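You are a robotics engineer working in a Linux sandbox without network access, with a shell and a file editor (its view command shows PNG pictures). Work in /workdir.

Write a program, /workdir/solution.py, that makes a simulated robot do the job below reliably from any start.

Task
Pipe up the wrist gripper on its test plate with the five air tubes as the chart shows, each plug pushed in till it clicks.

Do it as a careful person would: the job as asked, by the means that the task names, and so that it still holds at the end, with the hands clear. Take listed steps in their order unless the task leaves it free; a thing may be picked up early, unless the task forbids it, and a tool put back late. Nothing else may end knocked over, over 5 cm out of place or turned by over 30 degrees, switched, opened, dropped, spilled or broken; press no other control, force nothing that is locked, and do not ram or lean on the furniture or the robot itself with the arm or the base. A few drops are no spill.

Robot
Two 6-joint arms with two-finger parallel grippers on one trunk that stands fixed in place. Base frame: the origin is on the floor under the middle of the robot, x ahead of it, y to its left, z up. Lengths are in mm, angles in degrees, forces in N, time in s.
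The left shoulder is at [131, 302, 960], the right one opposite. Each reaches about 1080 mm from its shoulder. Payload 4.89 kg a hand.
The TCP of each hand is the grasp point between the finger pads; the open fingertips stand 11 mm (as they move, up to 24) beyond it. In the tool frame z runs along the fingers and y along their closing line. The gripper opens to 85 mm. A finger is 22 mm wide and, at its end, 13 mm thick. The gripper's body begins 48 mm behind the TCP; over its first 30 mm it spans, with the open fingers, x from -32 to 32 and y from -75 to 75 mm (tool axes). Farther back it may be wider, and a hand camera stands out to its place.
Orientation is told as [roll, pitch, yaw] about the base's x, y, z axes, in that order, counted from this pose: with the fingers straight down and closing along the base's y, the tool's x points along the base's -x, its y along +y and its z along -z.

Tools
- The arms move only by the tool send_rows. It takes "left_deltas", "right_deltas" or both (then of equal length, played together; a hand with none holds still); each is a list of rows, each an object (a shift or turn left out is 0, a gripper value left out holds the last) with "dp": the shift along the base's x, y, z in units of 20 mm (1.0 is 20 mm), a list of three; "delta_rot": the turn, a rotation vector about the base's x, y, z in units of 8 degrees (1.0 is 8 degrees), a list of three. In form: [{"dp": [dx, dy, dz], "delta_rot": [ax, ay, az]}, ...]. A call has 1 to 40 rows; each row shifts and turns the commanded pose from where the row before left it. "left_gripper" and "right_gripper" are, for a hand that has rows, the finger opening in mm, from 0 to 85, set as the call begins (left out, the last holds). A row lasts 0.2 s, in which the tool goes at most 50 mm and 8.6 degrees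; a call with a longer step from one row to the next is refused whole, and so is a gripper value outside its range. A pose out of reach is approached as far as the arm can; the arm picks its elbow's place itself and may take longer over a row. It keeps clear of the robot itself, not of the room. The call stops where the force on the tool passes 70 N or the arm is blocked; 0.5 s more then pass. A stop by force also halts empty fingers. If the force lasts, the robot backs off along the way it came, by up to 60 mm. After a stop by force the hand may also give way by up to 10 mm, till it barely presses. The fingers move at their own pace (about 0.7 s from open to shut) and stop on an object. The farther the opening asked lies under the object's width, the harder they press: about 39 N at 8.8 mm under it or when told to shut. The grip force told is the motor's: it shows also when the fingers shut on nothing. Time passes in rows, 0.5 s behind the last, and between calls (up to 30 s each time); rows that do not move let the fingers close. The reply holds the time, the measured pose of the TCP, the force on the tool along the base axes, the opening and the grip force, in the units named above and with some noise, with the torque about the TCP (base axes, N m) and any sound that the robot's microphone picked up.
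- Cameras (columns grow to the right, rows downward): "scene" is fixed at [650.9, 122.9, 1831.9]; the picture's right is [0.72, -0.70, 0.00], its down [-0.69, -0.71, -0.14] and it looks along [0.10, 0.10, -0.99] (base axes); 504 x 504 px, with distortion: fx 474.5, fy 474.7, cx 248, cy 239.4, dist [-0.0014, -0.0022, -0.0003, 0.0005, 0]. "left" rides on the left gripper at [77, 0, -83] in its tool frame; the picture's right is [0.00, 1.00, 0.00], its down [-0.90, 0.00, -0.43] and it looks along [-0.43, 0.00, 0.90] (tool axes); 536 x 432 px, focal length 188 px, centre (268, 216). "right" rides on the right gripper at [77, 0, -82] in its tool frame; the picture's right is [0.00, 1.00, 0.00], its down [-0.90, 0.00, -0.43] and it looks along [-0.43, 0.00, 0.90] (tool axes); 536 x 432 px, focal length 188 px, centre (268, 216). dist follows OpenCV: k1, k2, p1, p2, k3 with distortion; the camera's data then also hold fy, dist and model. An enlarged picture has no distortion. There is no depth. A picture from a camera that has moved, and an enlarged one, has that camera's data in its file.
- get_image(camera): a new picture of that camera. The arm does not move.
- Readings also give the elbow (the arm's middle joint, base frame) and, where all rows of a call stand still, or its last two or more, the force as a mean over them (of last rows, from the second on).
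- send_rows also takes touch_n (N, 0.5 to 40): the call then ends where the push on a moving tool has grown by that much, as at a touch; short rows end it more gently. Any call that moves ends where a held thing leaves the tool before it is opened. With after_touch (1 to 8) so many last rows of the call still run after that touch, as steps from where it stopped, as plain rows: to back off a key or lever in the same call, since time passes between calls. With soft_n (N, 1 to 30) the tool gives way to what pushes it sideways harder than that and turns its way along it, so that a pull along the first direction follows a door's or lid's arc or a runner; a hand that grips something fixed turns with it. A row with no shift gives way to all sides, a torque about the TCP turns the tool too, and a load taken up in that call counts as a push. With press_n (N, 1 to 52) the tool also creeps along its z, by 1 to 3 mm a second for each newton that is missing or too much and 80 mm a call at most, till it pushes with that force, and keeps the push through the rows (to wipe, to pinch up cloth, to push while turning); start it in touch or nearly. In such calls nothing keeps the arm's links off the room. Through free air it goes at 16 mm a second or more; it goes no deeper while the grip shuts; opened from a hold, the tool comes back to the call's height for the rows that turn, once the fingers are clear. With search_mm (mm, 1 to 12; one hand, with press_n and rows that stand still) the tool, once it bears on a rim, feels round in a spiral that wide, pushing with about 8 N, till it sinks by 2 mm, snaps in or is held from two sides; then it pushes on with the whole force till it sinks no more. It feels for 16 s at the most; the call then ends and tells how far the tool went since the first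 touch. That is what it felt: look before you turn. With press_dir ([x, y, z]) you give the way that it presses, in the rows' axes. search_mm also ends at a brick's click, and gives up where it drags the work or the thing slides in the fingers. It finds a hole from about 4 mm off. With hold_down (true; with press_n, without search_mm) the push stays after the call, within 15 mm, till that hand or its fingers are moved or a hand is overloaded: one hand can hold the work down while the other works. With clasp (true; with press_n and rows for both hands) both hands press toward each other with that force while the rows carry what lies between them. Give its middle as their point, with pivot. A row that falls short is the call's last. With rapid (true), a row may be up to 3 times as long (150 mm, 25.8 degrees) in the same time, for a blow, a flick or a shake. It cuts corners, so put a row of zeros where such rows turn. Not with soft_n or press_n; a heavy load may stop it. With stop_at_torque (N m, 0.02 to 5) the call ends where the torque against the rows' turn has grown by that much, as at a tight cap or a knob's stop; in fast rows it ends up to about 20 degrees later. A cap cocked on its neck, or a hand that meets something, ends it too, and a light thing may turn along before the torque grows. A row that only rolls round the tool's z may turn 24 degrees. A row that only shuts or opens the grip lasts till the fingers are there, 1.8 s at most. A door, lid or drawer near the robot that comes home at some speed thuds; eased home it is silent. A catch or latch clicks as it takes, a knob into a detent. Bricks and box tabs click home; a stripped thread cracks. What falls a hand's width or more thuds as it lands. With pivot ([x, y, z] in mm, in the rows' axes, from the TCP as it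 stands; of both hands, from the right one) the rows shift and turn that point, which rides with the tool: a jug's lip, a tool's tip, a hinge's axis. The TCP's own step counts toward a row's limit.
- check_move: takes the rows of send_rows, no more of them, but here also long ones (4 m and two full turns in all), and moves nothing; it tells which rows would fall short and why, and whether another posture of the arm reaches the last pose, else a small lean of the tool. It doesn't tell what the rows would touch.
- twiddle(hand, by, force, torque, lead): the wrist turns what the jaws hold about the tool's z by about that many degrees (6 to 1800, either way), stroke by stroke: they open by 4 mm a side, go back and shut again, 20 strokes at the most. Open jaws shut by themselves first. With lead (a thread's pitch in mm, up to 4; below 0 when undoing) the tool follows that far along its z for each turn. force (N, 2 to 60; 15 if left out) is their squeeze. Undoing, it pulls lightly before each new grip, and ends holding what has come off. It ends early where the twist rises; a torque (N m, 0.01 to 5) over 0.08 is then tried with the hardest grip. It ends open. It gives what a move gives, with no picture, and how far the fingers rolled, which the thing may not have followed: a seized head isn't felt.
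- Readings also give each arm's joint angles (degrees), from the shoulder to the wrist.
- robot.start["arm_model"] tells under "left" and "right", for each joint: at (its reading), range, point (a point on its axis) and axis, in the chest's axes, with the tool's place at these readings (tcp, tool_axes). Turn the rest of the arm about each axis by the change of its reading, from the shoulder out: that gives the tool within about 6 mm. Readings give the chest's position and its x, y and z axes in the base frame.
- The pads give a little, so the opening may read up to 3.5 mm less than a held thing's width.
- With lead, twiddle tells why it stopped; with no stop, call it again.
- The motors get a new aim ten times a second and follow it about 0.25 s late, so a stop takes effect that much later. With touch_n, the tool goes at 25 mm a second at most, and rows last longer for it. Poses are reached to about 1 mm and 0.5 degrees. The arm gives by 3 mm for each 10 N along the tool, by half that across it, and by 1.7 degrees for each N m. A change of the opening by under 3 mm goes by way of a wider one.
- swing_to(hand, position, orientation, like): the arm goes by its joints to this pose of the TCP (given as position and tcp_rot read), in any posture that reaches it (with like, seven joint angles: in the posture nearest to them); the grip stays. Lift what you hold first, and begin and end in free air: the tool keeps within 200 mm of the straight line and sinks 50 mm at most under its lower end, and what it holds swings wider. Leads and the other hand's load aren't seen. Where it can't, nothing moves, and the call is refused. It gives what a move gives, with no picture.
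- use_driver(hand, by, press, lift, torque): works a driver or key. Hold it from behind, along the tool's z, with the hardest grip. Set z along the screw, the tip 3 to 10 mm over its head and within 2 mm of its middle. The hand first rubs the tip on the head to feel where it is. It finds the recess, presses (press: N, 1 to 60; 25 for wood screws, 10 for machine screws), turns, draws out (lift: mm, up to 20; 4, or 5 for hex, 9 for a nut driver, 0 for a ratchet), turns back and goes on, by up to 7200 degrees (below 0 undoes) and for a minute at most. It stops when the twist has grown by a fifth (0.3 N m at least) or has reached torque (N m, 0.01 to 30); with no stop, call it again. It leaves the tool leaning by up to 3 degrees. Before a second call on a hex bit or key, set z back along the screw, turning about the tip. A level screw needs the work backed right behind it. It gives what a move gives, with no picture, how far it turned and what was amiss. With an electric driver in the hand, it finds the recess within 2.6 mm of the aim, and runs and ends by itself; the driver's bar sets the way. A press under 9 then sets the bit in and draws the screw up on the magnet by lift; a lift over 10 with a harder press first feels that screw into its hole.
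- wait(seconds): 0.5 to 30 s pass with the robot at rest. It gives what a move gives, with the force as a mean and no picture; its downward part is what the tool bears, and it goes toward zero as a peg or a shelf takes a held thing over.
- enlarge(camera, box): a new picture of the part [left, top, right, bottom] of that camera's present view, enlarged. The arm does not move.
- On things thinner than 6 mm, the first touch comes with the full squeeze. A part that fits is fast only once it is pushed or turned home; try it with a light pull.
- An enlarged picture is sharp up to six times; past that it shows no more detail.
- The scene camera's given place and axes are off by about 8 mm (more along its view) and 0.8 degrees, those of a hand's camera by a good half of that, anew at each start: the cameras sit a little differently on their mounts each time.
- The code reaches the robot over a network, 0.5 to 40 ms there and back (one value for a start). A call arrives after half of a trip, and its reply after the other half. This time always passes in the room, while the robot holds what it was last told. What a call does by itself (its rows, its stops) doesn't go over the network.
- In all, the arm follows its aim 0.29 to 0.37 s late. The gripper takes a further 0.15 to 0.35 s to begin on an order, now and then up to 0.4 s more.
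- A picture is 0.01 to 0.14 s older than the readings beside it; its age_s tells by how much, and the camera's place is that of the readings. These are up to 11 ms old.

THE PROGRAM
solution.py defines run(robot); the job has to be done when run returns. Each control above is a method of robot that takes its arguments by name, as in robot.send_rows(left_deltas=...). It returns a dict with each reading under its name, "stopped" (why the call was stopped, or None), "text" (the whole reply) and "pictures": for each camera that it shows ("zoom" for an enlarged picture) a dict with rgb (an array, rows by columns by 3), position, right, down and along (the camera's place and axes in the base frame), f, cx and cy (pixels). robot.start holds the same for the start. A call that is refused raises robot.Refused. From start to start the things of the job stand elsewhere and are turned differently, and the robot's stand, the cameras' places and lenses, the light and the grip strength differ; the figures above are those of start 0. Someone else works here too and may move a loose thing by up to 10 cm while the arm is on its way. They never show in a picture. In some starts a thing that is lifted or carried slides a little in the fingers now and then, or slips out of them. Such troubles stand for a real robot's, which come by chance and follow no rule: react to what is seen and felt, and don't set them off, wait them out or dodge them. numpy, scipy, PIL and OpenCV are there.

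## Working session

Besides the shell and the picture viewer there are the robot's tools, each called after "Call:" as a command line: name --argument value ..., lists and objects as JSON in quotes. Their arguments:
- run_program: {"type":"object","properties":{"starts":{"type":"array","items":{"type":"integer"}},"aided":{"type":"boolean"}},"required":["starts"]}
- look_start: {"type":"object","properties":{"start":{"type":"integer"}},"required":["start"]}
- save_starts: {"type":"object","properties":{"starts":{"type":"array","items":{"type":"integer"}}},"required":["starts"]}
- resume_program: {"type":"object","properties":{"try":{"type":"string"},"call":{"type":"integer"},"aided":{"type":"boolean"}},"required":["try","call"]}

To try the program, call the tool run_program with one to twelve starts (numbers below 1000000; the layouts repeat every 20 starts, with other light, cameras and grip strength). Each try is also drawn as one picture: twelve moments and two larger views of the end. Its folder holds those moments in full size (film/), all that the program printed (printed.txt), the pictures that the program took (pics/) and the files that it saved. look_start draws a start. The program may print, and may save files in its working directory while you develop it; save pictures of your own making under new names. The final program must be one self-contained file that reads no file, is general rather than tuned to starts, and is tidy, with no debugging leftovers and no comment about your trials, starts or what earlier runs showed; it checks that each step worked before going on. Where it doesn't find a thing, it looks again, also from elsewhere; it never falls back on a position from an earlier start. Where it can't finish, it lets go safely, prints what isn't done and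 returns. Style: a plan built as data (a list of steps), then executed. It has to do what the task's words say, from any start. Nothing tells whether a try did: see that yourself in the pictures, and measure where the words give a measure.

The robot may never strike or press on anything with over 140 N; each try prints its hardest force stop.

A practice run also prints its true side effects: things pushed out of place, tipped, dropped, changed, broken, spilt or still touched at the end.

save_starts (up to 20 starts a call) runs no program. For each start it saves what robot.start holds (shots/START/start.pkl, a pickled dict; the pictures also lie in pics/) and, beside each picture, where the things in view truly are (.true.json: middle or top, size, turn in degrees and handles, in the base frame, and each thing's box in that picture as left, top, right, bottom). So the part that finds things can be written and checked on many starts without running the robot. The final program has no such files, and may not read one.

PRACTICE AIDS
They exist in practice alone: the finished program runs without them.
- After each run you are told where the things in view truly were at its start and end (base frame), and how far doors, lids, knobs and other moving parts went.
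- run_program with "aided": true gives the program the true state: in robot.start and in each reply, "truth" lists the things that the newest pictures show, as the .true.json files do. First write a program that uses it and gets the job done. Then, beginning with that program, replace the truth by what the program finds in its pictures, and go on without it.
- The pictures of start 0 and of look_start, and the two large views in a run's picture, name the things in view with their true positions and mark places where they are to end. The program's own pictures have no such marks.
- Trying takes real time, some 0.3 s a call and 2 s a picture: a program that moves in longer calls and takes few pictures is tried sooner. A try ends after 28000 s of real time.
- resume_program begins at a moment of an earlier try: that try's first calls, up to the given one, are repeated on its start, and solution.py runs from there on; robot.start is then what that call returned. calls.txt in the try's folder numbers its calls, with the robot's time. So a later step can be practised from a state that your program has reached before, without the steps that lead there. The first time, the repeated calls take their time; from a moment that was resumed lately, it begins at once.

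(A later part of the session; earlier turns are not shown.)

```bash
cd /workdir && cat src/e_job.py
```

```text
# Camera poses for the surveys: heading, tilt, spin about the line of sight, distance.
SURVEYS = {
    'left': [(0, 35, 0, 330), (0, 40, 60, 260), (30, 40, 0, 240), (0, 58, 0, 260), (-30, 40, 0, 240),
             (0, 40, -60, 260), (0, 45, 0, 230), (0, 20, 0, 160), (0, 15, 0, 260)],
    'right': [(10, 45, 0, 300), (35, 40, 0, 250), (20, 45, 50, 290), (20, 58, 0, 250), (20, 45, -50, 290)],
}
# Places from which the left camera overlooks the bench; the first two show all of it.
LOOKOUTS = np.array([(-135, 260, 320), (-135, -190, 320), (-110, 380, 360), (-170, -280, 380), (-190, 10, 330)], float)

FINGERTIP, FINGER_HALF_WIDTH = 23.6, 11.0
OPENING, TUBE_OPENING = 26.0, 13.0
LOW, HIGH = 0.8, 4.7  # the fingertips' clearance over a free bench, and over one on which tubes lie
LOOK_HEIGHT = 85.0
STAND_OFF = 8.0
OVERDRIVE = 8.0  # so far beyond a stop the hand is sent, to push on it with some 25 N


def box_points(low, high):
    return grid(*[np.linspace(a, b, int((b - a) / 9) + 2) for a, b in zip(low, high)]).reshape(-1, 3)


# The hand's bulk in tool axes: fingers, knuckles, links, body, connector and camera.
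HAND = np.concatenate([box_points(*box) for box in (
    ((-11, -26, -13), (11, 26, FINGERTIP)), ((-13, -46, -36), (13, 46, -13)), ((-14, -76, -95), (14, 76, -36)),
    ((-38, -40, -160), (38, 40, -50)), ((-57, -25, -120), (-35, 25, -85)), ((62, -22, -117), (97, 22, -84)))])


@dataclass
class Grasp:
    arm: Arm
    position: np.ndarray
    axes: np.ndarray
    lean: float
    slack: float  # how much higher the fingers would still take hold


@dataclass
class Pull:
    """A way to move a tube's loose end: pinch the tube at point, take it to goal and turn it by twist."""
    cost: float
    point: np.ndarray
    yaw: float
    goal: np.ndarray
    twist: float
    plug: Plug  # where the plug should then lie


def is_near(point, others, distance):
    return any(np.linalg.norm((point - other)[:2]) < distance for other in others)


def other_colours(colour):
    return [other for other in COLOURS if other != colour]


class Job:
    def __init__(self, robot):
        self.robot, self.frame = robot, Frame()
        self.left, self.right = (Arm(robot, name, self.frame) for name in ('left', 'right'))
        self.arms = [self.left]  # those whose cameras are calibrated
        self.entered = {}  # port: the colour of the plug that sticks in it
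        self.clicked = set()
        self.last_seen = {}  # colour: place
        self.pinched = []
        self.random = np.random.default_rng(0)

    # Getting one's bearings

    def locate_rig(self):
        picture = self.robot.start['pictures']['scene']
        for attempt in range(4):
            places = spot_rig(picture)
            self.frame.origin, yaw = places[min(max(attempt - 1, 0), len(places) - 1)]
            self.frame.axes = turn(0, 0, yaw)
            self.right.park()
            try:
                self.left.mount = np.zeros(6)
                return survey(self.left, SURVEYS['left'], rig_too=True)
            except Trouble as trouble:
                print(f'Looking for the rig again: {trouble}.')
                self.left.park()
                picture = self.robot.get_image(camera='scene')['pictures']['scene']
        raise Trouble('the rig was not found')

    def calibrate_right(self):
        self.left.park()
        try:
            survey(self.right, SURVEYS['right'], rig_too=False)
            self.arms.append(self.right)
        except Trouble as trouble:
            print(f'Going on with one hand: {trouble}.')
        self.right.park()

    def ports_of(self, colour):
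        return [port for port, other in self.entered.items() if other == colour]

    def plugged_boxes(self, colour=None):
        return [(PORTS[port] - (32, 7, 7), PORTS[port] + (0, 7, 7))
                for port in (self.ports_of(colour) if colour else self.entered)]

    def is_clear(self, position, axes):
        return not within(position + HAND @ axes.T, [*RIG.values(), *BEYOND, *self.plugged_boxes()], 3.0).any()

    # Finding plugs

    def overlook(self, lookout, middle=None):
        axes = attitude(tilt=8)
        self.left.travel(lookout - axes @ Arm.CAMERA_PLACE, axes, rest=1, grip=85)
        return self.left.look(np.array([lookout[0] + 120, lookout[1] if middle is None else middle, BENCH]), 1.5)

    def loose_plugs(self, view, colour):
        screens = [*RIG.values(), *BEYOND, *self.plugged_boxes(colour)]
        plugs = spot_plugs([view], colour, (0, view.position[1]), (240, 330), [BENCH + RADIUS], screens)
        return [plug for plug in plugs if len(trace_tube(view, colour, plug.at(-31), plug.yaw + 180)) > 4]

    def search(self, colour, phantoms):
        """Overlooks the bench from one place after another until it sees loose plugs of a colour."""
        side = self.last_seen.get(colour, self.left.aim[0])[1]
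        for lookout in sorted(LOOKOUTS[:2], key=lambda place: abs(place[1] - side)) + list(LOOKOUTS[2:]):
            view = self.overlook(lookout)
            plugs = [plug for plug in self.loose_plugs(view, colour) if not is_near(plug.front, phantoms, 15)]
            if plugs:
                self.last_seen[colour] = plugs[0].front
                break
        return plugs, view

    def close_views(self, plug, axes):
        """Two views of a plug from close above it, the second from where the hand goes down."""
        arm, above = self.left, plug.at(HOLD) + (0, 0, LOOK_HEIGHT + 18)
        aside = sorted((above + 100 * side * axes[:, 1] + (0, 0, 25) for side in (1, -1)),
                       key=lambda place: abs(abs(place[1]) - 250))
        aside = [place for place in aside if self.is_clear(place, axes) and arm.reaches(place, axes)]
        arm.travel(aside[0] if aside else above + axes @ (70, 0, -30), axes, rest=1, grip=OPENING)
        first = arm.look(plug.at(HOLD), 2.5)
        arm.move(above, rest=1)
        return [first, arm.look(plug.at(HOLD), 2.5)]

    def measure(self, views, plug, colour):
        """The exact pose of the plug that was spotted, or None if there is none."""
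        heights = BENCH + RADIUS + np.arange(0, 43, 6)
        guesses = spot_plugs(views, colour, plug.at(HOLD)[:2], (55, 55), heights, self.plugged_boxes(colour))
        for guess in sorted(guesses, key=lambda guess: np.linalg.norm(guess.front - plug.front)):
            fitted, match = fit_plug(guess, views, colour)
            sighted = views[-1].onto(fitted.at(HOLD), BENCH + RADIUS)
            if match > 0.55 and np.linalg.norm(sighted - plug.at(HOLD)) < 45 and fitted.at(HOLD)[2] > BENCH + 2:
                if fitted.at(HOLD)[2] < BENCH + RADIUS + 1 and abs(fitted.pitch) < 5:
                    return Plug(sighted - HOLD * heading(fitted.yaw), fitted.yaw)
                return fitted
        return None

    # Taking hold

    def barrel_grasp(self, plug, clearance=LOW, leans=(0, 8, 15)):
        """The most upright way for the left hand to take a plug by its barrel, or None."""
        for lean in leans:
            tilt = np.radians(plug.pitch + lean)
            axes = attitude(plug.yaw, plug.pitch + lean)
            room = max(plug.at(HOLD)[2] - BENCH, RADIUS) - clearance - FINGER_HALF_WIDTH * abs(np.sin(tilt))
            depth = min(room / np.cos(tilt), 6.1)  # how far the fingertips reach past the plug's axis
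            position = plug.at(HOLD) + (depth - FINGERTIP) * axes[:, 2]
            if depth > 0.5 and self.is_clear(position, axes) and self.left.reaches(position + LOOK_HEIGHT * Z, axes):
                return Grasp(self.left, position, axes, lean, depth - 1.3)
        return None

    def tube_grasp(self, arm, point, yaw):
        """A way to pinch a tube, or None."""
        for lean in (0, 7):
            axes = attitude(wrap(yaw, 180), lean)
            height = max(BENCH + 0.5 + 0.12 * lean, point[2] - 12)
            position = np.r_[point[:2], height] - FINGERTIP * axes[:, 2]
            if self.is_clear(position, axes) and arm.reaches(position + LOOK_HEIGHT * Z, axes):
                return Grasp(arm, position, axes, lean, point[2] - height)
        return None

    def take(self, grasp, opening, widths):
        """Goes down by feel, shuts the fingers, and checks by their gap that they hold the right thing."""
        arm, hover = grasp.arm, grasp.position + 18 * Z
        arm.move(hover + 30 * Z, grasp.axes, grip=opening)
        arm.move(hover, step=15, rest=1)
        arm.settle_at(hover, 1.0)
        arm.nudge(-16.5 * Z, step=5, rest=2, touch_n=8)
        for _ in range(4):
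            error = grasp.position - arm.pose[0]
            if arm.force[2] > 4 or abs(error[2]) < 0.4:
                break
            arm.nudge(np.clip(error, -2, 2), rest=2)
        if arm.pose[0][2] - grasp.position[2] > max(grasp.slack, 0.6):
            arm.nudge(-3 * Z, step=1, rest=1, grip=opening + 40)  # this sweeps it aside
            raise Trouble('the fingers met something on the way down')
        if arm.force[2] > 4:
            arm.nudge((0.3 * arm.force[2] + 0.4) * Z)
        if not widths[0] < arm.grip(0) < widths[1]:
            raise Trouble(f'the fingers shut to {arm.width} mm')

    def let_go(self, arm, opening=OPENING):
        if arm.width < opening - 2:
            arm.grip(opening)
        if arm.aim[0][2] < CLEAR_HEIGHT:
            arm.move([*arm.aim[0][:2], CLEAR_HEIGHT], step=30)

    def pick(self, spotted, colour):
        """Takes a plug by its barrel and gives its pose, or None if a closer look shows no plug there."""
        views = self.close_views(spotted, self.barrel_grasp(spotted).axes)
        plug = self.measure(views, spotted, colour)
        if plug:
            crowded = clutter(views, COLOURS, plug.at(HOLD), plug.yaw, (-12, 13), (10, 28)) > 0.025
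            grasp = (crowded and self.barrel_grasp(plug, HIGH)) or self.barrel_grasp(plug)
            if not grasp:
                raise Trouble('the hand does not get at the plug')
            self.take(grasp, OPENING, (11, 15.4))
        return plug

    # Freeing plugs that can't be taken where they lie

    def courses(self, colour, plugs, view):
        """A tube's courses in space, each from a loose end on, and the two views that show them."""
        courses = [trace_tube(view, colour, plug.at(-31), plug.yaw + 180) for plug in plugs] or [
            trace_tube(view, colour, PORTS[port] - 40 * X, 180.0)[-5::-1] for port in self.ports_of(colour)]
        courses = [course for course in courses if len(course) > 5]
        if not courses:
            return [], [view]
        side = courses[0][:20, 1].mean()
        views = [view, self.overlook(view.position - 130 * np.sign(view.position[1]) * Y, side)]
        return [raise_course(course, views, colour) for course in courses], views

    def pulls(self, colour, course, views):
        """Draws ways to take a tube's loose end to a free place, and rates them."""
        yaws = bearing(np.gradient(course, axis=0))
        end, obstacles = course[0] - 31 * heading(yaws[0]), [RIG['plate'], *self.plugged_boxes()]
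        for index in range(1, min(len(course) - 1, 22)):
            point, free = course[index], np.linalg.norm((course[index] - end)[:2])
            if abs(wrap(yaws[index] - yaws[0])) > 70:
                return
            crowding = clutter(views, COLOURS, point, yaws[index], (-14, 15), (6, 22))
            along, leash = bearing(point - end), 0.75 * (TUBE_LENGTHS[colour] - PACE * index)
            for swerve, distance, swing in self.random.uniform((-100, 40, -60), (100, 230, 60), (60, 3)):
                goal = np.r_[(point + distance * heading(along + swerve))[:2], BENCH + TUBE_RADIUS]
                trailing = wrap(bearing(goal - end) - along)
                twist = swing if free < 80 else trailing  # a short end turns with the hand, a long one trails
                plug = Plug(goal - free * heading(along + twist) + 5 * Z, wrap(along + twist + 180))
                if not (within(goal, [WORK_AREA]) and within(plug.front, [HANDY_AREA])) or any(
                        np.linalg.norm(goal - anchor) > max(leash, np.linalg.norm(point - anchor))
                        for anchor in (PORTS[port] - 30 * X for port in self.ports_of(colour))):
                    continue
                tracks = np.r_[np.linspace(point, goal, 10), np.linspace(end, plug.at(15), 10)]
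                cost = (1500 * crowding + 0.4 * abs(swerve) + 0.1 * distance + 0.3 * abs(twist - trailing) - 2 * index
                        + 1000 * clutter(views[:1], other_colours(colour), plug.front, plug.yaw, (-34, 20), (0, 34))
                        + 25 * within(tracks, obstacles, 14).sum() + 150 * within(plug.at(HOLD), obstacles, 45)
                        + 0.4 * abs(plug.front[0] + 10) + 150 * is_near(point, self.pinched, 20))
                yield Pull(cost, point, yaws[index], goal, twist, plug)

    def choose_pull(self, pulls):
        """The best of the pulls that a hand can make, and its grasp."""
        for pull in sorted(pulls, key=lambda pull: pull.cost):
            grasps = [grasp for arm in self.arms for grasp in [self.tube_grasp(arm, pull.point, pull.yaw)] if grasp]
            for grasp in sorted(grasps, key=lambda grasp: grasp.lean):
                way = [(grasp.position + 15 * Z + share * (pull.goal - pull.point) * (1, 1, share == 1),
                        turn(0, 0, share * pull.twist) @ grasp.axes) for share in (0.25, 0.5, 0.75, 1)]
                if (all(self.is_clear(*pose) for pose in way) and self.barrel_grasp(pull.plug, leans=(0, 8))
                        and grasp.arm.reaches(pull.goal + CLEAR_HEIGHT * Z, way[-1][1])):
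                    return pull, grasp
        return None, None

    def drag(self, colour, plugs, view):
        """Pinches a tube and pulls its loose end to a free place. Tells whether it found a way."""
        courses, views = self.courses(colour, plugs, view)
        pull, grasp = self.choose_pull([pull for course in courses for pull in self.pulls(colour, course, views)])
        if not pull:
            return False
        self.pinched.append(pull.point)
        arm, axes = grasp.arm, turn(0, 0, pull.twist) @ grasp.axes
        if arm is self.right:
            self.left.park()
        try:
            arm.travel(grasp.position + LOOK_HEIGHT * Z, grasp.axes, rest=1, grip=TUBE_OPENING)
            found = fit_tube(arm.look(pull.point, 2.5), colour, pull.point, pull.yaw)
            grasp = found and self.tube_grasp(arm, *found)
            if not grasp:
                raise Trouble('the tube is no longer there')
            self.take(grasp, TUBE_OPENING, (0.8, 5.5))
            arm.nudge(15 * Z)
            if arm.move(np.r_[pull.goal[:2], arm.aim[0][2]], axes, step=15, touch_n=12):
                arm.move(pull.goal + (FINGERTIP + 4) * Z, step=10, touch_n=5)
            self.last_seen[colour] = pull.plug.front
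        finally:
            self.let_go(arm, TUBE_OPENING)
            if arm is self.right:
                arm.park()
        return True

    def fetch(self, colour):
        """Ends with a plug of this colour in the left hand, and gives its pose as it was taken."""
        phantoms, cramped = [], []
        for _ in range(6):
            plugs, view = self.search(colour, phantoms)
            options = [(grasp.lean + 300 * clutter([view], other_colours(colour), plug.front, plug.yaw, (-30, 14), (0, 28))
                        + 0.02 * abs(plug.front[1]), plug) for plug in plugs for grasp in [self.barrel_grasp(plug)]
                       if grasp and sum(is_near(plug.front, [place], 20) for place in cramped) < 2]
            try:
                if options:
                    spotted = min(options, key=lambda option: option[0])[1]
                    cramped.append(spotted.front)
                    plug = self.pick(spotted, colour)
                    if plug:
                        return plug
                    phantoms.append(spotted.front)
                elif self.drag(colour, plugs, view):
                    phantoms, cramped = [], []
                elif plugs:
                    phantoms += [plug.front for plug in plugs]
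                else:
                    break
            except Trouble as trouble:
                print(f'Taking the {colour} tube: {trouble}.')
                self.let_go(self.left)
        raise Trouble(f'no {colour} plug could be taken')

    # Plugging in

    def carry(self, position, axes=None, step=25, **options):
        arrived = self.left.move(position, axes, step=step, **options)
        if self.left.width < 10:
            raise Trouble('the plug slipped out of the fingers')
        if not arrived:
            raise Trouble('the hand was stopped on its way')

    @staticmethod
    def hand_pose(held, tip):
        """The hand's pose that lays a held plug level along the ports, its stem's tip at a point."""
        return tip - turn(0, held.pitch, 0) @ held.at(STEM_LENGTH), attitude(tilt=-held.pitch)

    def bring(self, held, port):
        """Carries a plug round the rig to the front of a port."""
        position, axes = self.hand_pose(held, PORTS[port] - STAND_OFF * X)
        here = self.left.pose[0]
        height = position[2] + 25
        self.carry(here + 45 * Z, step=15)
        self.carry((min(here[0], -65), here[1], max(height, here[2] + 45)), axes)
        self.carry((-65, position[1], height))
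        self.carry(position + 25 * Z)
        self.carry(position, step=5, touch_n=12)

    def check_hold(self, held, colour):
        """Measures how the plug sits between the fingers now (hand axes: forward, left, up)."""
        arm = self.left
        view = arm.look(arm.pose[0] + arm.pose[1] @ DOWN @ held.at(-6), 6)
        view.position, view.axes = arm.camera(np.zeros(3), DOWN)
        fitted, match = fit_held(held, view, colour)
        if match < 0.5 or not -24 < fitted.pitch < 14:
            raise Trouble('the plug has slid too far in the fingers')
        return Plug(fitted.front * (1, 0, 1), 0.0, fitted.pitch)

    def enter(self, held, colour, port):
        """Lines the plug up with a port and puts its stem in. Gives the hand's place at which the stem entered."""
        arm, mouth = self.left, PORTS[port]
        for attempt in range(3):
            for _ in range(3):
                held, before = self.check_hold(held, colour), held
                position, axes = self.hand_pose(held, mouth)
                if not arm.reaches(position + 25 * X, axes):
                    raise Trouble('the plug has turned too far in the fingers')
                if np.linalg.norm(held.at(STEM_LENGTH) - before.at(STEM_LENGTH)) < 3:
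                    break
                self.carry(position - STAND_OFF * X, axes, step=5)
            self.carry(position - 4 * X, axes, step=5, rest=1)
            arm.settle_at(position - 4 * X, (1.0, 0.4, 0.4))
            self.carry(arm.aim[0] + 8 * X, step=2, rest=2)
            if attempt and arm.force[0] < -9:
                arm.nudge(-5 * X, step=2)
                arm.nudge(0 * X, rest=4, press_n=4, press_dir=list(self.frame.axes[:, 0]), search_mm=5)
                arm.move(arm.aim[0] + (arm.aim[1] - axes) @ DOWN @ held.at(STEM_LENGTH), axes, rest=2)
            if (arm.pose[0] - position)[0] > 1.5 and arm.force[0] > -9:
                return position
            self.carry(arm.aim[0] + (position[0] - STAND_OFF - arm.aim[0][0]) * X, step=3)
            self.carry(position - STAND_OFF * X, axes)
        raise Trouble('the stem did not find the bore')

    def push(self, port, depth):
        """Pushes along the port till the hand is sent to depth, listens for the click, and lets go."""
        arm, clicks = self.left, self.left.clicks
        arm.nudge((depth - arm.pose[0][0]) * X, step=2, rest=2)
        arm.nudge((0.15 * arm.force[0] - 0.5) * X, step=3)
        if arm.clicks > clicks:
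            self.clicked.add(port)
        self.let_go(arm)

    def lay_down(self, side):
        """Lays what the left hand holds on the bench beside the rig."""
        arm, axes = self.left, attitude(50 * side)
        spot = np.array([-60, 200 * side, BENCH + FINGERTIP + 3])
        if arm.aim[0][0] > spot[0]:
            arm.nudge(np.array([-5, 0, 25]), step=10)
            arm.move((spot[0], *arm.aim[0][1:]), step=25)
        arm.move(np.r_[spot[:2], max(arm.aim[0][2], spot[2] + 35)], axes, step=25)
        arm.move(spot + 25 * Z)
        arm.move(spot, step=5, touch_n=5)

    def seat_gaps(self, ports):
        """How far the barrels in these ports stand off their mouths; None for one that doesn't show."""
        middle = np.mean([PORTS[port] for port in ports], 0) - 15 * X
        views = []
        for side in (1, -1):
            self.left.travel(middle + (-10, 50 * side, 120), DOWN, rest=1, grip=85)
            views.append(self.left.look(middle, 2.5 if len(ports) == 1 else 1.5))
        gaps = {}
        for port in ports:
            fits = [fit_plug(Plug(PORTS[port] - gap * X, 0.0), views, self.entered[port]) for gap in (0, 8)]
            plug, match = max(fits, key=lambda fit: fit[1])
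            offset = PORTS[port] - plug.front
            gaps[port] = offset[0] if match > 0.35 and np.linalg.norm(offset[1:]) < 4 else None
        return gaps

    def press_home(self, port):
        """Pushes a plug that sticks in its port home by its tail, with the fingers nearly shut round the tube."""
        arm, gap = self.left, self.seat_gaps([port])[port]
        if gap is None or gap > STEM_LENGTH:
            del self.entered[port]
            raise Trouble('the plug is not in its port')
        home = PORTS[port] + (-29.2 - FINGER_HALF_WIDTH, 0, 17.5)
        start = home - (gap + 4) * X
        arm.travel(start + 30 * Z, DOWN, grip=20)
        arm.move(start, step=5, touch_n=10)
        arm.settle_at(start, 0.7)
        arm.grip(9)
        self.push(port, home[0] + OVERDRIVE)
        if port not in self.clicked:
            gap = self.seat_gaps([port])[port]
            if gap is None or gap > 1.5:
                raise Trouble('the plug did not click')
            self.clicked.add(port)

    def connect(self, colour, port):
        if port not in self.entered:
            plug = self.fetch(colour)
            position, axes = self.left.pose
            forward, _, up = (axes @ DOWN).T @ plug.axes[:, 0]
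            held = Plug((axes @ DOWN).T @ (plug.front - position) * (1, 0, 1), 0.0, np.degrees(np.arctan2(up, forward)))
            try:
                self.bring(held, port)
                position = self.enter(held, colour, port)
            except Trouble:
                if self.left.width > 1.5:
                    self.lay_down(np.sign(plug.front[1]))
                raise
            self.entered[port] = colour
            self.push(port, position[0] + STEM_LENGTH + OVERDRIVE)
        if port not in self.clicked:
            self.press_home(port)

    def inspect(self):
        """Looks over all plugs, and strikes off those that are no longer home."""
        for height in sorted({PORTS[port][2] for port in self.clicked}):
            gaps = self.seat_gaps([port for port in PORTS if port in self.clicked and PORTS[port][2] == height])
            for port in [port for port, gap in gaps.items() if gap is None or gap > 3]:
                gap = self.seat_gaps([port])[port]
                if gap is None or gap > 3:
                    self.clicked.remove(port)

    # The whole job

    def open_steps(self, steps):
        return [(colour, port) for colour, port in steps if port not in self.clicked]

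    def execute(self, steps):
        """Does the steps in order; one that fails is tried again after the others."""
        for _ in range(4):
            failed = set()
            for colour, port in self.open_steps(steps):
                try:
                    if colour not in failed:
                        self.connect(colour, port)
                except (Trouble, self.robot.Refused) as trouble:
                    print(f'The {colour} tube to {port}: {trouble}.')
                    failed.add(colour)
                    self.let_go(self.left)

    def finish(self):
        for arm in (self.right, self.left):
            self.let_go(arm)
            arm.park()


def run(robot):
    job, steps = Job(robot), [step for stage in PLAN for step in stage]
    try:
        job.locate_rig()
        job.calibrate_right()
        for stage in PLAN:
            job.execute(stage)
        job.inspect()
        job.execute(steps)
    except (Trouble, robot.Refused) as trouble:
        print(f'Stopping: {trouble}.')
    finally:
        job.finish()
    for colour, port in job.open_steps(steps):
        print(f'Not done: the {colour} tube to {port}.')
```

```bash
cd /workdir && cat src/c_rig.py src/d_plug.py; cat dev1.py; ls
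```

```text
def spot_rig(picture):
    """Rough places and headings of the rig in a scene picture, likeliest first, from the look of its top."""
    view = View(picture, picture['position'], np.array([picture[key] for key in ('right', 'down', 'along')]).T)
    tones = cv2.GaussianBlur(np.log(view.rgb + 8), (0, 0), 0.8)
    tones = np.dstack([tones[..., 1], 3 * (tones[..., 2] - tones[..., 0])])  # brightness and blueness
    parts = [((-15, -130), (88, 130), (0.15, -0.4)), ((88, -123), (143, 80), (-0.6, -0.35)),
             ((92, 85), (143, 127), (-0.4, 1.3)), ((143, -23), (165, 7), (-0.9, -0.4)),
             ((143, -98), (165, -68), (-0.9, -0.4))]
    pitch, middle = 5.0, np.array([90.0, 0, RIG['manifold'][1][2]])
    plane = grid(np.arange(350, 1400, pitch), np.arange(-800, 800, pitch), [BENCH_HEIGHT - BENCH + middle[2]])[:, :, 0]
    overhead = cv2.GaussianBlur(sample(tones, view.project(plane)), (0, 0), 1)
    cells = grid(*[np.arange(-175, 176, pitch)] * 2, [0])[:, :, 0]
    found = []
    for yaw in range(-39, 40, 3):
        local = (cells @ turn(0, 0, yaw) + middle)[..., :2]
        template = np.zeros(local.shape, np.float32)
        for low, high, tone in parts:
            template[((local > low) & (local < high)).all(-1)] = tone
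        inside = np.float32((np.abs(local - middle[:2]) < (80, 150)).all(-1))
        score = cv2.matchTemplate(overhead, cv2.GaussianBlur(template, (0, 0), 1), cv2.TM_CCOEFF_NORMED, mask=inside)
        score[~(score < 1)] = 0
        i, j = np.unravel_index(score.argmax(), score.shape)
        found.append((score[i, j], plane[i + len(cells) // 2, j + len(cells) // 2] - turn(0, 0, yaw) @ middle, yaw))
    places = []
    for _, origin, yaw in sorted(found, key=lambda item: -item[0]):
        if all(np.linalg.norm(origin - other[0]) > 100 for other in places):
            places.append((origin, yaw))
    return places


def ring_scores(view, centre, reach, pitch):
    """How much each point near centre, in the plane of the ports' mouths, looks like a bore in a blue ring."""
    offsets = np.arange(-7, 7.01, pitch)
    radius = np.hypot(offsets[None], offsets[:, None])
    template = cv2.GaussianBlur((radius > 4.2).astype(np.float32), (0, 0), 0.5 / pitch)
    plane = centre + grid([0], *[np.arange(-half - 7, half + 7.01, pitch) for half in reach])[0]
    blueness = view.read(view.rgb[..., 2] - view.rgb[..., 0], plane)
    disc = np.float32(radius < 6.8)
    template = (template - template[disc > 0].mean()) * disc
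    mean, square = (cv2.matchTemplate(image, disc, cv2.TM_CCORR) / disc.sum() for image in (blueness, blueness ** 2))
    spread = np.sqrt((np.maximum(square - mean ** 2, 0) + 4) * disc.sum())
    edge = len(offsets) // 2
    scores = cv2.matchTemplate(blueness, template, cv2.TM_CCORR) / spread / np.linalg.norm(template)
    return np.float32(scores), plane[edge:-edge, edge:-edge]


def find_ring(view, port, reach):
    """The pixel of a port's mouth, or None if it doesn't show."""
    scores, plane = ring_scores(view, port, (reach, reach), 0.25)
    if scores.max() < 0.8:
        return None
    weights = np.maximum(scores - scores.max() + 0.04, 0)
    return view.project(np.tensordot(weights, plane, 2) / weights.sum())


def match_ports(view):
    """The shift and turn of the rig's frame that best lays all ports on rings in a view."""
    ports = np.array(list(PORTS.values()))
    marks = np.ones(view.rgb.shape[:2], np.uint8)
    for depth in (-30, 10, 60, 110):
        scores, plane = ring_scores(view, np.array([depth, 0, 0.8 * depth]), (220, 110), 0.5)
        for u, v in view.project(plane[(scores > 0.82) & (scores == cv2.dilate(scores, np.ones((15, 15))))]):
            cv2.circle(marks, (round(u), round(v)), 0, 0)
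    nearness = np.exp(-(cv2.distanceTransform(marks, cv2.DIST_L2, 5) / 7) ** 2)
    shifts = grid(*[np.arange(-half, half + 1, 4) for half in (56, 100, 56)]).reshape(-1, 1, 3)
    best = (0,)
    for yaw in np.arange(-8, 8.1, 2):
        count = view.read(nearness, shifts + ports @ turn(0, 0, yaw).T).sum(1)
        if count.max() > best[0]:
            best = count.max(), shifts[count.argmax(), 0], yaw
    if best[0] < 5.5:
        raise Trouble('the ports are not in sight')
    return best[1:]


def adjust(arm, sightings, rig_too):
    """Fits the camera's mount, and with rig_too the rig's frame, to the rings that were sighted."""
    def errors(x):
        shift, axes = x[6:9] * rig_too, turn(0, 0, x[9] * rig_too)
        misses = [x[:3] / 20, x[3:6] / 2, x[6:] / 100]
        for view, ports, pixels in sightings:
            view.position, view.axes = arm.camera(*arm.frame.from_base(*view.hand), x[:6])
            misses.append((view.project(ports @ axes.T + shift) - pixels).ravel())
        return np.concatenate(misses)

    fit = least_squares(errors, np.r_[arm.mount, np.zeros(4)], loss='soft_l1', f_scale=0.3)
    arm.mount = fit.x[:6]
    arm.frame.shift(fit.x[6:9] * rig_too, fit.x[9] * rig_too)
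    return np.median(np.abs(fit.fun[10:]))


def survey(arm, poses, rig_too):
    """Looks at the ports from several sides to calibrate a hand's camera, and with rig_too to locate the rig."""
    ports, sightings = np.array(list(PORTS.values())), []
    for yaw, tilt, spin, distance in poses:
        axes = attitude(yaw, tilt)
        sight = axes @ turn(0, -15, 0) @ Z
        axes = turn(*sight * spin) @ axes
        target = ports[ports[:, 2] == 0].mean(0) if distance < 200 else ports.mean(0)
        position = target - distance * sight - axes @ arm.CAMERA_PLACE
        if not arm.reaches(position, axes):
            continue
        arm.move(position, axes, rest=2, grip=85)
        view = arm.look(target, 2)
        if rig_too and not sightings:
            arm.frame.shift(*match_ports(view))
            view.position, view.axes = arm.camera(*arm.pose)
        rings = [(port, find_ring(view, port, 16 if len(sightings) < 3 else 6)) for port in ports]
        rings = [ring for ring in rings if ring[1] is not None]
        if len(rings) >= 2:
            sightings.append((view, *map(np.array, zip(*rings))))
            error = adjust(arm, sightings, rig_too)
    if len(sightings) < 3 or error > 0.5:
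        raise Trouble(f'the {arm.name} camera did not get the ports into sight')
    bench = grid(np.arange(-120, -10, 3), np.arange(-250, 250, 3), [BENCH]).reshape(-1, 3)
    pixels = [(view.rgb, view.project(bench), view) for view, _, _ in sightings]
    arm.bench_colour = np.median(np.concatenate([sample(rgb, uv)[view.shows(uv)] for rgb, uv, view in pixels]), 0)


@dataclass
class Plug:
    """A plug's pose: the middle of its barrel's front face, and the heading and rise of its stem."""
    front: np.ndarray
    yaw: float
    pitch: float = 0.0

    @property
    def axes(self):
        return turn(0, 0, self.yaw) @ turn(0, -self.pitch, 0)

    @property
    def vector(self):
        return np.r_[self.front, self.yaw, self.pitch]

    def at(self, along):
        return self.front + along * self.axes[:, 0]

    def moved(self, change):
        return Plug(self.front + change[:3], self.yaw + change[3], self.pitch + change[4])


def plug_filter(yaw, pitch):
    """Weights that respond to a barrel with a tube behind it and nothing of its colour beside or ahead of it."""
    along, across, _ = (grid(*[np.arange(-42, 42.1, pitch)] * 2, [0])[:, :, 0] @ turn(0, 0, yaw)).T
    along, across = along.T, np.abs(across.T)
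    zones = [(1.0, (np.abs(along) < 11) & (across > 2.5) & (across < 6.5)),
             (-0.5, (np.abs(along) < 16) & (across > 11) & (across < 15)),
             (-0.4, (along > 19) & (along < 30) & (across < 5)),
             (-0.2, (along < -22) & (along > -32) & (across > 5) & (across < 9)),
             (0.25, (along < -20) & (along > -38) & (across < 2.5))]
    return np.float32(sum(weight * zone / zone.sum() for weight, zone in zones))


def spot_plugs(views, colour, middle, half, heights, screens):
    """Rough poses of the plugs that all views show around middle, likeliest first. Screens are boxes to ignore."""
    pitch, yaws = 1.5, np.arange(-180, 180, 15)
    filters = [plug_filter(yaw, pitch) for yaw in yaws]
    likeness = [view.likeness(colour) for view in views]
    found = []
    for height in heights:
        plane = grid(*[np.arange(c - h, c + h, pitch) for c, h in zip(middle, half)], [height])[:, :, 0]
        overhead = np.min([view.read(image, plane) * ~view.hidden(plane, screens, 1.5)
                           for view, image in zip(views, likeness)], 0).astype(np.float32)
        scores = np.array([cv2.filter2D(overhead, -1, kernel, borderType=cv2.BORDER_CONSTANT) for kernel in filters])
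        best = scores.max(0)
        for i, j in np.argwhere((best > 0.65) & (best == cv2.dilate(best, np.ones((9, 9))))):
            yaw = float(yaws[scores[:, i, j].argmax()])
            found.append((best[i, j], Plug(plane[i, j] + 13.5 * turn(0, 0, yaw) @ X, yaw)))
    plugs = []
    for _, plug in sorted(found, key=lambda item: -item[0]):
        if all(np.linalg.norm((plug.at(-13) - other.at(-13))[:2]) > 13 for other in plugs):
            plugs.append(plug)
    return plugs


def outline(view, plug, circles, count=70):
    """Points (in the plug's axes) along the outline of a part of a plug, and the picture's outward normals there."""
    angles = np.linspace(0, 2 * np.pi, 48, endpoint=False)
    points = np.concatenate([np.c_[0 * angles + along, radius * np.cos(angles), radius * np.sin(angles)]
                             for along, radius in circles])
    uv = view.project(plug.front + points @ plug.axes.T)
    hull = cv2.convexHull(np.float32(uv), returnPoints=False).ravel()
    hull = np.r_[hull, hull[0]]
    sides = np.diff(uv[hull], axis=0)
    lengths = np.r_[0, np.cumsum(np.linalg.norm(sides, axis=1))]
    stations = (np.arange(count) + 0.5) / count * lengths[-1]
    normals = unit(sides[np.searchsorted(lengths, stations) - 1] @ [[0, -1], [1, 0]])
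    return np.array([np.interp(stations, lengths, points[hull, k]) for k in range(3)]).T, normals


def find_edges(view, colour, plug, reach, held):
    """Where a barrel's colour or a stem's steel ends, within reach mm of its expected outline."""
    points, normals = outline(view, plug, STEM if colour == 'steel' else BARREL)
    if held:  # the pads darken the barrel's flanks, and the barrel hides the stem's root
        seen = points[:, 0] > 9 if colour == 'steel' else np.abs(points[:, 1]) < 6.3
        points, normals = points[seen], normals[seen]
    scale = view.f / ((plug.front - view.position) @ view.axes[:, 2])
    offsets = np.arange(-reach - 1, reach + 1.01, 0.0625)
    uv = view.project(plug.front + points @ plug.axes.T)
    lines = uv[:, None] + scale * offsets[:, None] * normals[:, None]
    like, tones = sample(view.likeness(colour), lines), sample(np.sqrt(cv2.GaussianBlur(view.rgb, (0, 0), 0.8)), lines)
    inner, outer = like[:, 4:-28], like[:, 28:-4]
    drop = inner * (1 - 0.6 * outer) if colour == 'steel' else np.maximum(inner - outer, 0)
    if colour == 'black':  # its shadow looks black too, but is lighter
        drop = np.maximum(drop, inner * ramp(tones[:, 28:-4, 2] / (tones[:, 4:-28, 2] + 0.1), 1.08, 1.25))
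    strength = drop * np.linalg.norm(tones[:, 18:-14] - tones[:, 14:-18], axis=-1)
    peak = (strength * np.exp(-0.5 * (offsets[16:-16] / reach) ** 2)).argmax(1)
    good = drop[np.arange(len(peak)), peak] > 0.33
    return view, points[good], normals[good] / scale, (uv + scale * offsets[16 + peak, None] * normals)[good], len(good)


def fit_plug(plug, views, colour, expected=None):
    """Refines a plug's pose on its outline, and gives the share of the outline that matches.

    A lying plug takes two views. For one that the fingers hold, one view and the expected pose are enough.
    """
    held = expected is not None
    anchor, leeway = (expected, (12, 3, 3, 3, 25)) if held else (plug, (40, 40, 40, 90, 60))
    for reach in (3, 2, 1, 0.5) if held else (6, 4, 3, 2, 1.5, 1):
        edges = [find_edges(view, part, plug, reach, held) for view in views for part in (colour, 'steel')[:1 + held]]

        def misses(change):
            trial = plug.moved(change)
            return [((view.project(trial.front + points @ trial.axes.T) - pixels) * normals).sum(1)
                    for view, points, normals, pixels, _ in edges]

        def errors(change):
            return np.concatenate(misses(change) + [(plug.vector + change - anchor.vector) / leeway / 4])

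        change = least_squares(errors, np.zeros(5), loss='cauchy', f_scale=0.25 * reach).x
        match = min((np.abs(miss) < 0.6 * reach).sum() / edge[-1] for miss, edge in zip(misses(change), edges))
        plug = plug.moved(change)
    return plug, match


def fit_held(expected, view, colour):
    """Like fit_plug, for a plug between the fingers that may have slid or turned there."""
    best = fit_plug(expected, [view], colour, expected)
    if best[1] < 0.85:
        for along, pitch in grid([-5, 0, 5], [-24, -12, 0, 12, 24]).reshape(-1, 2):
            guess = Plug(expected.at(HOLD + along), 0.0, expected.pitch + pitch)
            guess.front = guess.at(-HOLD)
            best = max(best, fit_plug(guess, [view], colour, expected), key=lambda fit: fit[1])
    return best


def trace_tube(view, colour, start, yaw):
    """Follows a tube through a view from a point on it, and gives its course as if it lay on the bench."""
    point, like = view.onto(start, BENCH + TUBE_RADIUS), view.likeness(colour)
    like = like - cv2.morphologyEx(like, cv2.MORPH_OPEN, np.ones((17, 17)))  # broad patches are no tubes
    bends, stretch = np.arange(-45, 46, 5.0), np.arange(2, 12.1, 2)[:, None]
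    course, faint = [point], 0
    while len(course) < TUBE_LENGTHS[colour] / PACE + 10 and faint < 3:
        first = point + heading(yaw + bends)[:, None, None] * stretch
        second = first[:, :, -1:] + heading(yaw + bends[:, None] + bends)[:, :, None] * stretch
        score = sum(view.read(like, leg).mean(-1) for leg in (first, second)) / 2
        best = (score - 0.002 * np.abs(bends[:, None]) - 0.002 * np.abs(bends)).max(1).argmax()
        faint = faint + 1 if score[best].max() < 0.3 else 0
        yaw += bends[best]
        point = point + PACE * heading(yaw)
        course.append(point)
    return np.array(course[:len(course) - faint])


def raise_course(course, views, colour):
    """Lifts the points of a course that was traced in one view to the heights at which a second view shows them."""
    heights = np.arange(BENCH + TUBE_RADIUS, 100, 2.0)
    points = views[0].onto(course[:, None], heights[:, None])
    misfit = 0.003 * (heights - heights[0]) - views[1].read(views[1].likeness(colour), points)
    bending = 0.015 * (heights[:, None] - heights) ** 2
    totals = [misfit[0]]
    for row in misfit[1:]:
        totals.append(row + (totals[-1] + bending).min(1))
    levels = [totals[-1].argmin()]
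    for total in totals[-2::-1]:
        levels.append((total + bending[levels[-1]]).argmin())
    return points[np.arange(len(course)), levels[::-1]]


def fit_tube(view, colour, point, yaw):
    """A point on the tube and its heading there, next to where it is expected, or None if it isn't there."""
    lines = grid(np.arange(-12, 12.1, 0.5), np.arange(-24, 25, 4)).reshape(-1, 2)
    middles, ahead = point + lines[:, :1] * heading(yaw + 90), heading(yaw + lines[:, 1])
    strips = middles[:, None] + ahead[:, None] * np.arange(-12, 13, 2)[:, None]
    aside = heading(yaw + lines[:, 1] + 90)[:, None]
    score = sum(weight * view.read(view.likeness(colour), strips + offset * aside).mean(1)
                for offset, weight in ((-6, -0.3), (-1.3, 0.4), (0, 0.2), (1.3, 0.4), (6, -0.3)))
    best = (score - 0.01 * np.abs(lines[:, 0])).argmax()
    return (middles[best], yaw + lines[best, 1]) if score[best] > 0.35 else None


def clutter(views, colours, middle, yaw, along, across):
    """The share that tubes and plugs cover of two strips of the bench, one on each side of a line."""
    half = grid(np.arange(*along, 2), np.arange(*across, 1.5), [0]).reshape(-1, 3)
    points = np.r_[middle[:2], max(middle[2] - 3, BENCH + 3)] + np.r_[half, half * (1, -1, 1)] @ turn(0, 0, yaw).T
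    return np.min([np.max([view.read(view.likeness(colour), points, 0.3) for colour in colours], 0)
                   for view in views], 0).mean()




# ---------------- development wrapper
import pickle, time
np.set_printoptions(precision=1, suppress=True, linewidth=200)
STATE = {'n': 0, 'truth': [], 't': 0}
_print = print
LOG = open('log.txt', 'w')
def log(*a): _print(*a, file=LOG, flush=True)
def print(*a): _print(f"[{STATE['t']:.0f}s n{STATE['n']}]", *a); log('!!', *a)
def true_plugs(frame, colour, yaw=None):
    out = []
    for t in STATE['truth']:
        if t['name'] == colour + ' tube plug':
            y = t['yaw'] + 90 - turn_vector(frame.axes)[2]
            if yaw is not None and abs((y - yaw + 180) % 360 - 180) > 90: y += 180
            p = Plug(frame.axes.T @ (np.array(t['centre'], float) - frame.origin), (y + 180) % 360 - 180, t['tilt'] - 90)
            p.front = p.at(8); out.append(p)
    return out
def save(kind, **data):
    STATE['n'] += 1
    def pack(v):
        if isinstance(v, View): return dict(rgb=v.rgb.astype(np.uint8), f=v.f, cx=v.centre[0], cy=v.centre[1], position=v.position, axes=v.axes, bench=v.bench_colour)
        if isinstance(v, Plug): return dict(front=v.front, yaw=v.yaw, pitch=v.pitch)
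        if isinstance(v, list): return [pack(x) for x in v]
        return v
    job = STATE['job']
    data['truth'] = {c: pack(true_plugs(job.frame, c)) for c in COLOURS}
    data['entered'] = dict(job.entered)
    pickle.dump({k: pack(v) for k, v in data.items()}, open(f"{STATE['n']:03d}_{kind}.pkl", 'wb'))
    return STATE['n']
def fmt(p): return 'None' if p is None else f'({p.front[0]:.1f},{p.front[1]:.1f},{p.front[2]:.1f}) y{p.yaw:.0f} p{p.pitch:.1f}'
def short(ps): return ' '.join(f'({p.front[0]:.0f},{p.front[1]:.0f},{p.front[2]:.0f},y{p.yaw:.0f})' for p in ps)
class Spy:
    def __init__(s, robot): s.r = robot; s.start = robot.start; s.Refused = robot.Refused; STATE['calls'] = 0
    def __getattr__(s, name):
        def call(**kw):
            rep = getattr(s.r, name)(**kw); STATE['calls'] += 1
            if 'truth' in rep and rep.get('pictures'): STATE['truth'] = rep['truth']
            if 't' in rep: STATE['t'] = rep['t']
            if rep.get('stopped'): log('      STOP', STATE['t'], 'call', STATE['calls'], rep['stopped'][:110])
            for line in rep['text'].split('\n'):
                if 'heard' in line and 'snap' not in line: log('      ', line)
            return rep
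        return call
def hook(cls, name):
    def deco(f):
        old = getattr(cls, name); setattr(cls, name, lambda *a, **k: f(old, *a, **k))
    return deco
def ghook(name):
    def deco(f):
        old = globals()[name]; globals()[name] = lambda *a, **k: f(old, *a, **k)
    return deco
@hook(Job, '__init__')
def _(old, s, robot): STATE['job'] = s; old(s, robot)
@hook(Job, 'calibrate_right')
def _(old, s):
    old(s); log('rig', s.frame.origin, turn_vector(s.frame.axes), 'mounts', s.left.mount, s.right.mount, s.left.bench_colour, s.right.bench_colour, 't', STATE['t'])
    pickle.dump((s.frame.origin, s.frame.axes, s.left.mount, s.right.mount, s.left.bench_colour, s.right.bench_colour), open('calib.pkl', 'wb'))
@hook(Job, 'connect')
def _(old, s, colour, port): STATE['colour'] = colour; log(colour, port, 't', STATE['t'], 'call', STATE['calls']); old(s, colour, port)
@hook(Job, 'loose_plugs')
def _(old, s, view, colour):
    est = old(s, view, colour); n = save('over', view=view, colour=colour, ests=est)
    tr = [p for p in true_plugs(s.frame, colour) if all(np.linalg.norm(p.front - PORTS[k]) > 20 for k in s.entered)]
    log('  ', n, 'over', short(est), '| true', short(tr))
    return est
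@hook(Job, 'measure')
def _(old, s, views, plug, colour):
    est = old(s, views, plug, colour)
    tr = min(true_plugs(s.frame, colour, (est or plug).yaw), key=lambda p: np.linalg.norm(p.front - plug.front), default=None)
    n = save('close', views=views, colour=colour, plug=plug, est=est, true=tr)
    log('  ', n, 'close', fmt(est), '| true', fmt(tr), 'crowd %.3f' % clutter(views, COLOURS, est.at(HOLD), est.yaw, (-12, 13), (10, 28)) if est else '')
    return est
@hook(Job, 'take')
def _(old, s, g, *a):
    try: old(s, g, *a)
    finally: log('      take', g.arm.name, 'lean', g.lean, 'at', g.position, 'err', g.arm.pose[0] - g.position, 'w', g.arm.width, 'slack %.1f' % g.slack)
@hook(Job, 'courses')
def _(old, s, colour, plugs, view):
    r = old(s, colour, plugs, view); n = save('course', views=r[1], colour=colour, plugs=plugs, courses=r[0])
    log('  ', n, 'courses', [(len(c), round(c[:, 2].max())) for c in r[0]]); return r
@hook(Job, 'choose_pull')
def _(old, s, pulls):
    p, g = old(s, pulls)
    log('      pull', len(pulls), p and f'{g.arm.name} cost {p.cost:.0f} {p.point} -> {p.goal[:2]} twist {p.twist:.0f} plug {short([p.plug])}'); return p, g
@ghook('fit_tube')
def _(old, view, colour, point, yaw):
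    r = old(view, colour, point, yaw); n = save('tube', view=view, colour=colour, point=point, yaw=yaw); log('  ', n, 'tube', point, round(yaw), r); return r
@ghook('fit_held')
def _(old, held, view, colour):
    est, match = old(held, view, colour)
    job = STATE['job']; position, axes = job.left.pose; up = axes @ DOWN
    p = min(true_plugs(job.frame, colour), key=lambda p: np.linalg.norm(p.at(-8) - position - 18 * axes[:, 2]), default=None); tr = None
    if p is not None:
        tr = Plug(up.T @ (p.at(-8) - position), 0, p.pitch - np.degrees(np.arcsin(up[2, 0]))); tr.front = tr.at(8)
    n = save('held', view=view, colour=colour, held=held, true=tr, est=est, pose=job.left.pose, tag='', local=True)
    log('  ', n, 'held', fmt(held), '| est', fmt(est), '%.2f' % match, '| true', fmt(tr), 'w', job.left.width)
    return est, match
@hook(Arm, 'move')
def _(old, s, *a, **k):
    before = s.pose[0]; r = old(s, *a, **k)
    if k.get('step') == 2 and k.get('rest') == 2: log('      push by %.1f to' % (s.pose[0] - before)[0], s.pose[0], 'F', s.force, 'clicks', s.clicks)
    if 'search_mm' in k: print('search', s.pose[0], s.force)
    if 'out of reach' in s.reply['text']: print('REACH', s.name, a[0], s.pose[0])
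    return r
@hook(Job, 'seat_gaps')
def _(old, s, ports):
    STATE['views'] = []; r = old(s, ports); n = save('seat', views=STATE['views'], colour='', ports=ports)
    log('  ', n, 'gaps', {k: None if v is None else round(float(v), 1) for k, v in r.items()}); return r
@hook(Arm, 'look')
def _(old, s, *a):
    v = old(s, *a); STATE.setdefault('views', []).append(v); del STATE['views'][:-2]; return v
real_run = run
def run(robot):
    t = time.time(); real_run(Spy(robot)); _print('clicked', len(STATE['job'].clicked), 'heard', STATE['job'].left.clicks, 'real', round(time.time() - t), 'cpu', round(time.process_time()))
core.py
dev1.py
devp.py
dv.py
lay.py
lib0.py
lib1.py
mk.sh
mont.py
pics
runs
shots
solution.py
src
src_v1
start0
t1.py
t2.py
t3.py
t4.py
t5.py
t6.py
t7.py
t8.py
t9.py
top.py
top2.py
trk.py
u1.py
u2.py
u3.py
u4.py
u5.py
u6.py
u7.py
u8.py
u9.py
v
w1.py
w2.py
w3.py
w4.py
w5.py
```

View /workdir/start0/pics/000_scene.png

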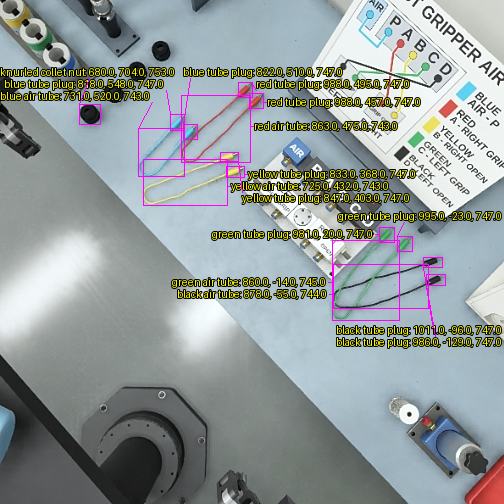

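```bash
cd /workdir && ls runs runs/014_* | head -60; cat top2.py trk.py dv.py w5.py; cat devp.py
```

```text
runs:
002_start0
003_start0
004_start0
005_start0
006_start0
006_start19
006_start8
007_start0
008_start0
009_start1
009_start14
009_start15
010_start0
011_start20
012_start20
012_start23
013_start23
014_start20
014_start23

runs/014_start20:
001_over.pkl
002_close.pkl
003_held.pkl
004_over.pkl
005_over.pkl
006_close.pkl
007_held.pkl
008_over.pkl
009_course.pkl
010_tube.pkl
011_over.pkl
012_close.pkl
013_held.pkl
014_over.pkl
015_over.pkl
016_close.pkl
017_held.pkl
018_over.pkl
019_course.pkl
020_tube.pkl
021_over.pkl
022_close.pkl
023_over.pkl
024_course.pkl
025_tube.pkl
026_over.pkl
027_course.pkl
028_tube.pkl
029_over.pkl
030_course.pkl
031_tube.pkl
032_over.pkl
033_close.pkl
034_held.pkl
035_over.pkl
036_close.pkl
037_held.pkl
038_over.pkl
from dv import *
ims=[]
for a in sys.argv[1:]:
    r,ns=a.split(':')
    for n in ns.split(','):
        f=glob.glob(f'runs/{r.replace("/","*start")}/{int(n):03d}_*.pkl')[0];d=load(f);tag=f[5:-4]+' '+d['colour']
        if 'over' in f or 'course' in f:
            v=V(d['view'] if 'over' in f else d['views'][0]);y=v.position[1];im=topview(v,yr=(y-320,y+320),xr=(-270,230),res=1.6,tag=tag)
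            px=lambda p:(int((y+320-p[1])/1.6),int((230-p[0])/1.6))
            for p in d.get('ests',[]): cv2.circle(im,px(P(p).front),3,(255,0,255))
            for c in d.get('courses',[]):
                for q in c: cv2.circle(im,px(v.onto(q,-28)),1,(255,int(np.clip((q[2]+31)*4,0,255)),255))
            ims.append(im)
        else:
            for v in (d.get('views') or [d['view']])[-2:]:
                im=cv2.resize(np.ascontiguousarray(draw(V(v),[P(d.get('est'))])[::-1,::-1]),(400,322),interpolation=cv2.INTER_AREA);cv2.putText(im,tag,(2,12),0,0.4,(255,0,255));ims.append(im)
mont(ims,'v/a.png',4,1,rot=False)
from dv import *
for run in sys.argv[1:]:
    r,last=run.split(':');prev={}
    print(r)
    for f in sorted(glob.glob(f'runs/{r.replace("/","*start")}/[0-9]*.pkl'))[:int(last)]:
        d=load(f);out=[]
        for c,ps in d['truth'].items():
            ps=[P(p).at(-8) for p in ps];ps=[p for p in ps if p[2]<-12]
            if not ps: continue
            new=[p for p in ps if not any(np.linalg.norm(p-q)<12 for q in prev.get(c,[]))]
            if new: out.append(c[:3]+' '+' '.join(f'({p[0]:.0f},{p[1]:.0f})' for p in new));prev[c]=ps
        if out: print('  ',f.split('/')[-1][:-4],d['colour'],'|',' '.join(out))
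from core import *
import pickle,glob,sys
from mont import mont
np.set_printoptions(precision=1,suppress=True,linewidth=200)
def V(d): return View(d,d['position'],d['axes'],d['bench'])
def P(d): return None if d is None else Plug(np.array(d['front']),d['yaw'],d['pitch'])
def load(f): return pickle.load(open(f,'rb'))
def fmt(p): return 'None' if p is None else f'({p.front[0]:.1f},{p.front[1]:.1f},{p.front[2]:.1f}) y{p.yaw:.0f} p{p.pitch:.1f}'
def topview(v,xr=(-240,240),yr=(-420,500),res=1.2,z=-28,tag=''):
    pl=grid(np.arange(xr[1],xr[0],-res),np.arange(yr[1],yr[0],-res),[z])[:,:,0]
    im=np.ascontiguousarray(v.read(v.rgb,pl).astype(np.uint8));cv2.putText(im,tag,(2,12),0,0.4,(255,0,255));return im
def draw(v,plugs,circles=(BARREL,STEM),sc=1):
    im=cv2.resize(v.rgb.astype(np.uint8),None,fx=sc,fy=sc,interpolation=cv2.INTER_CUBIC)
    for p,col in zip(plugs,[(255,0,255),(255,255,255),(0,255,0),(255,128,0)]*9):
        if p is None: continue
        for c in circles:
            for u,w in v.project(p.front+outline(v,p,c,50)[0]@p.axes.T): cv2.circle(im,(int(round((u+.5)*sc-.5)),int(round((w+.5)*sc-.5))),0,col)
    return im
if __name__=='__main__':
    ims=[]
    for f in sys.argv[2:]:
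        f=glob.glob(f'runs/{sys.argv[1]}*/{int(f):03d}_*.pkl')[0];d=load(f);tag=f.split('/')[-1]+' '+d['colour']
        if 'over' in f:
            v=V(d['view']);y=v.position[1];ims.append(topview(v,yr=(y-320,y+320),tag=tag))
        else:
            for v in d.get('views') or [d['view']]:
                im=np.ascontiguousarray(draw(V(v),[P(d.get('est'))])[::-1,::-1]);cv2.putText(im,tag,(2,12),0,0.4,(255,0,255));ims.append(im)
    mont(ims,'v/a.png',3,1,rot=False)
from dv import *
class Fake: pass
r=Fake();r.start=load('shots/0/start.pkl');job=Job(r);job.frame.origin=np.array([816,180,773.]);job.arms.append(job.right)
if __name__=='__main__':
  for port in PORTS:
    out=[]
    for tilt in (-8,-4,-2,0,2,4,8):
        held=Plug(turn(0,tilt,0)@np.array([15.5,0,0])+[0,0,-17.5],0,-tilt);p,a=job.hand_pose(held,PORTS[port])
        m=max([-99]+[x for x in range(-20,80,5) if job.left.reaches(p+x*X,a)]);out.append(m)
    print(port,out)
  d=load('runs/014_start20/079_course.pkl');job.entered=d['entered'];c=d['courses'][0];print(c[:24].round(0).tolist())
  yaws=bearing(np.gradient(c,axis=0))
  for i in range(1,22): print(i,round(yaws[i]),bool(job.tube_grasp(job.left,c[i],yaws[i])),end=' | ')
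  pulls=sorted(job.pulls('blue',c,[V(v) for v in d['views']]),key=lambda p:p.cost)
  for p in pulls[:8]: print(round(p.cost),p.point,p.goal,round(p.twist),fmt(p.plug),bool(job.tube_grasp(job.left,p.point,p.yaw)),bool(job.barrel_grasp(p.plug,leans=(0,8))))
def run(robot):
    np.set_printoptions(precision=1,suppress=True)
    fr=Frame();fr.origin=np.array([816,180,773.]);a=Arm(robot,'left',fr);r=Arm(robot,'right',fr);r.park()
    def go(p,ax,step):
        goal=fr.to_base(np.array(p,float),ax);a.move(p,ax,step=step);a.commanded=goal
        out=[]
        for i in range(4):
            out.append(f"{a.pose[0]-p} {np.linalg.norm(turn_vector(a.pose[1]@ax.T)):.1f}")
            a.reply=robot.send_rows(left_deltas=[{}])
        print(step,p,' | '.join(out))
    for step in (45,25):
        for p,ax in (((-47,260,249),attitude(tilt=8)),((-47,-190,249),attitude(tilt=8)),((139,209,135),attitude(40)),((-100,100,135),attitude(-60))): go(p,ax,step)
    print(a.reply['text']);print(list(a.reply))
    a.move((500,100,300),DOWN);print(a.reply['text'][:400],a.pose[0])
    a.reply=robot.send_rows(left_deltas=[{'dp':[-1,0,0]}]*3);print(a.reply['text'][:200],a.pose[0])
```

```bash
cd /workdir && ls runs/014_start20 | grep -v pkl; ls runs/014_start20/film; ls runs/012_start20 | grep -v pkl
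```

```text
calls.txt
film
film.png
log.txt
pics
printed.txt
solution.py
00_0s.png
01_56s.png
02_106s.png
03_169s.png
04_269s.png
05_421s.png
06_649s.png
07_807s.png
08_994s.png
09_1225s.png
10_1511s.png
11_1782s.png
calls.txt
film
film.png
log.txt
pics
printed.txt
solution.py
```

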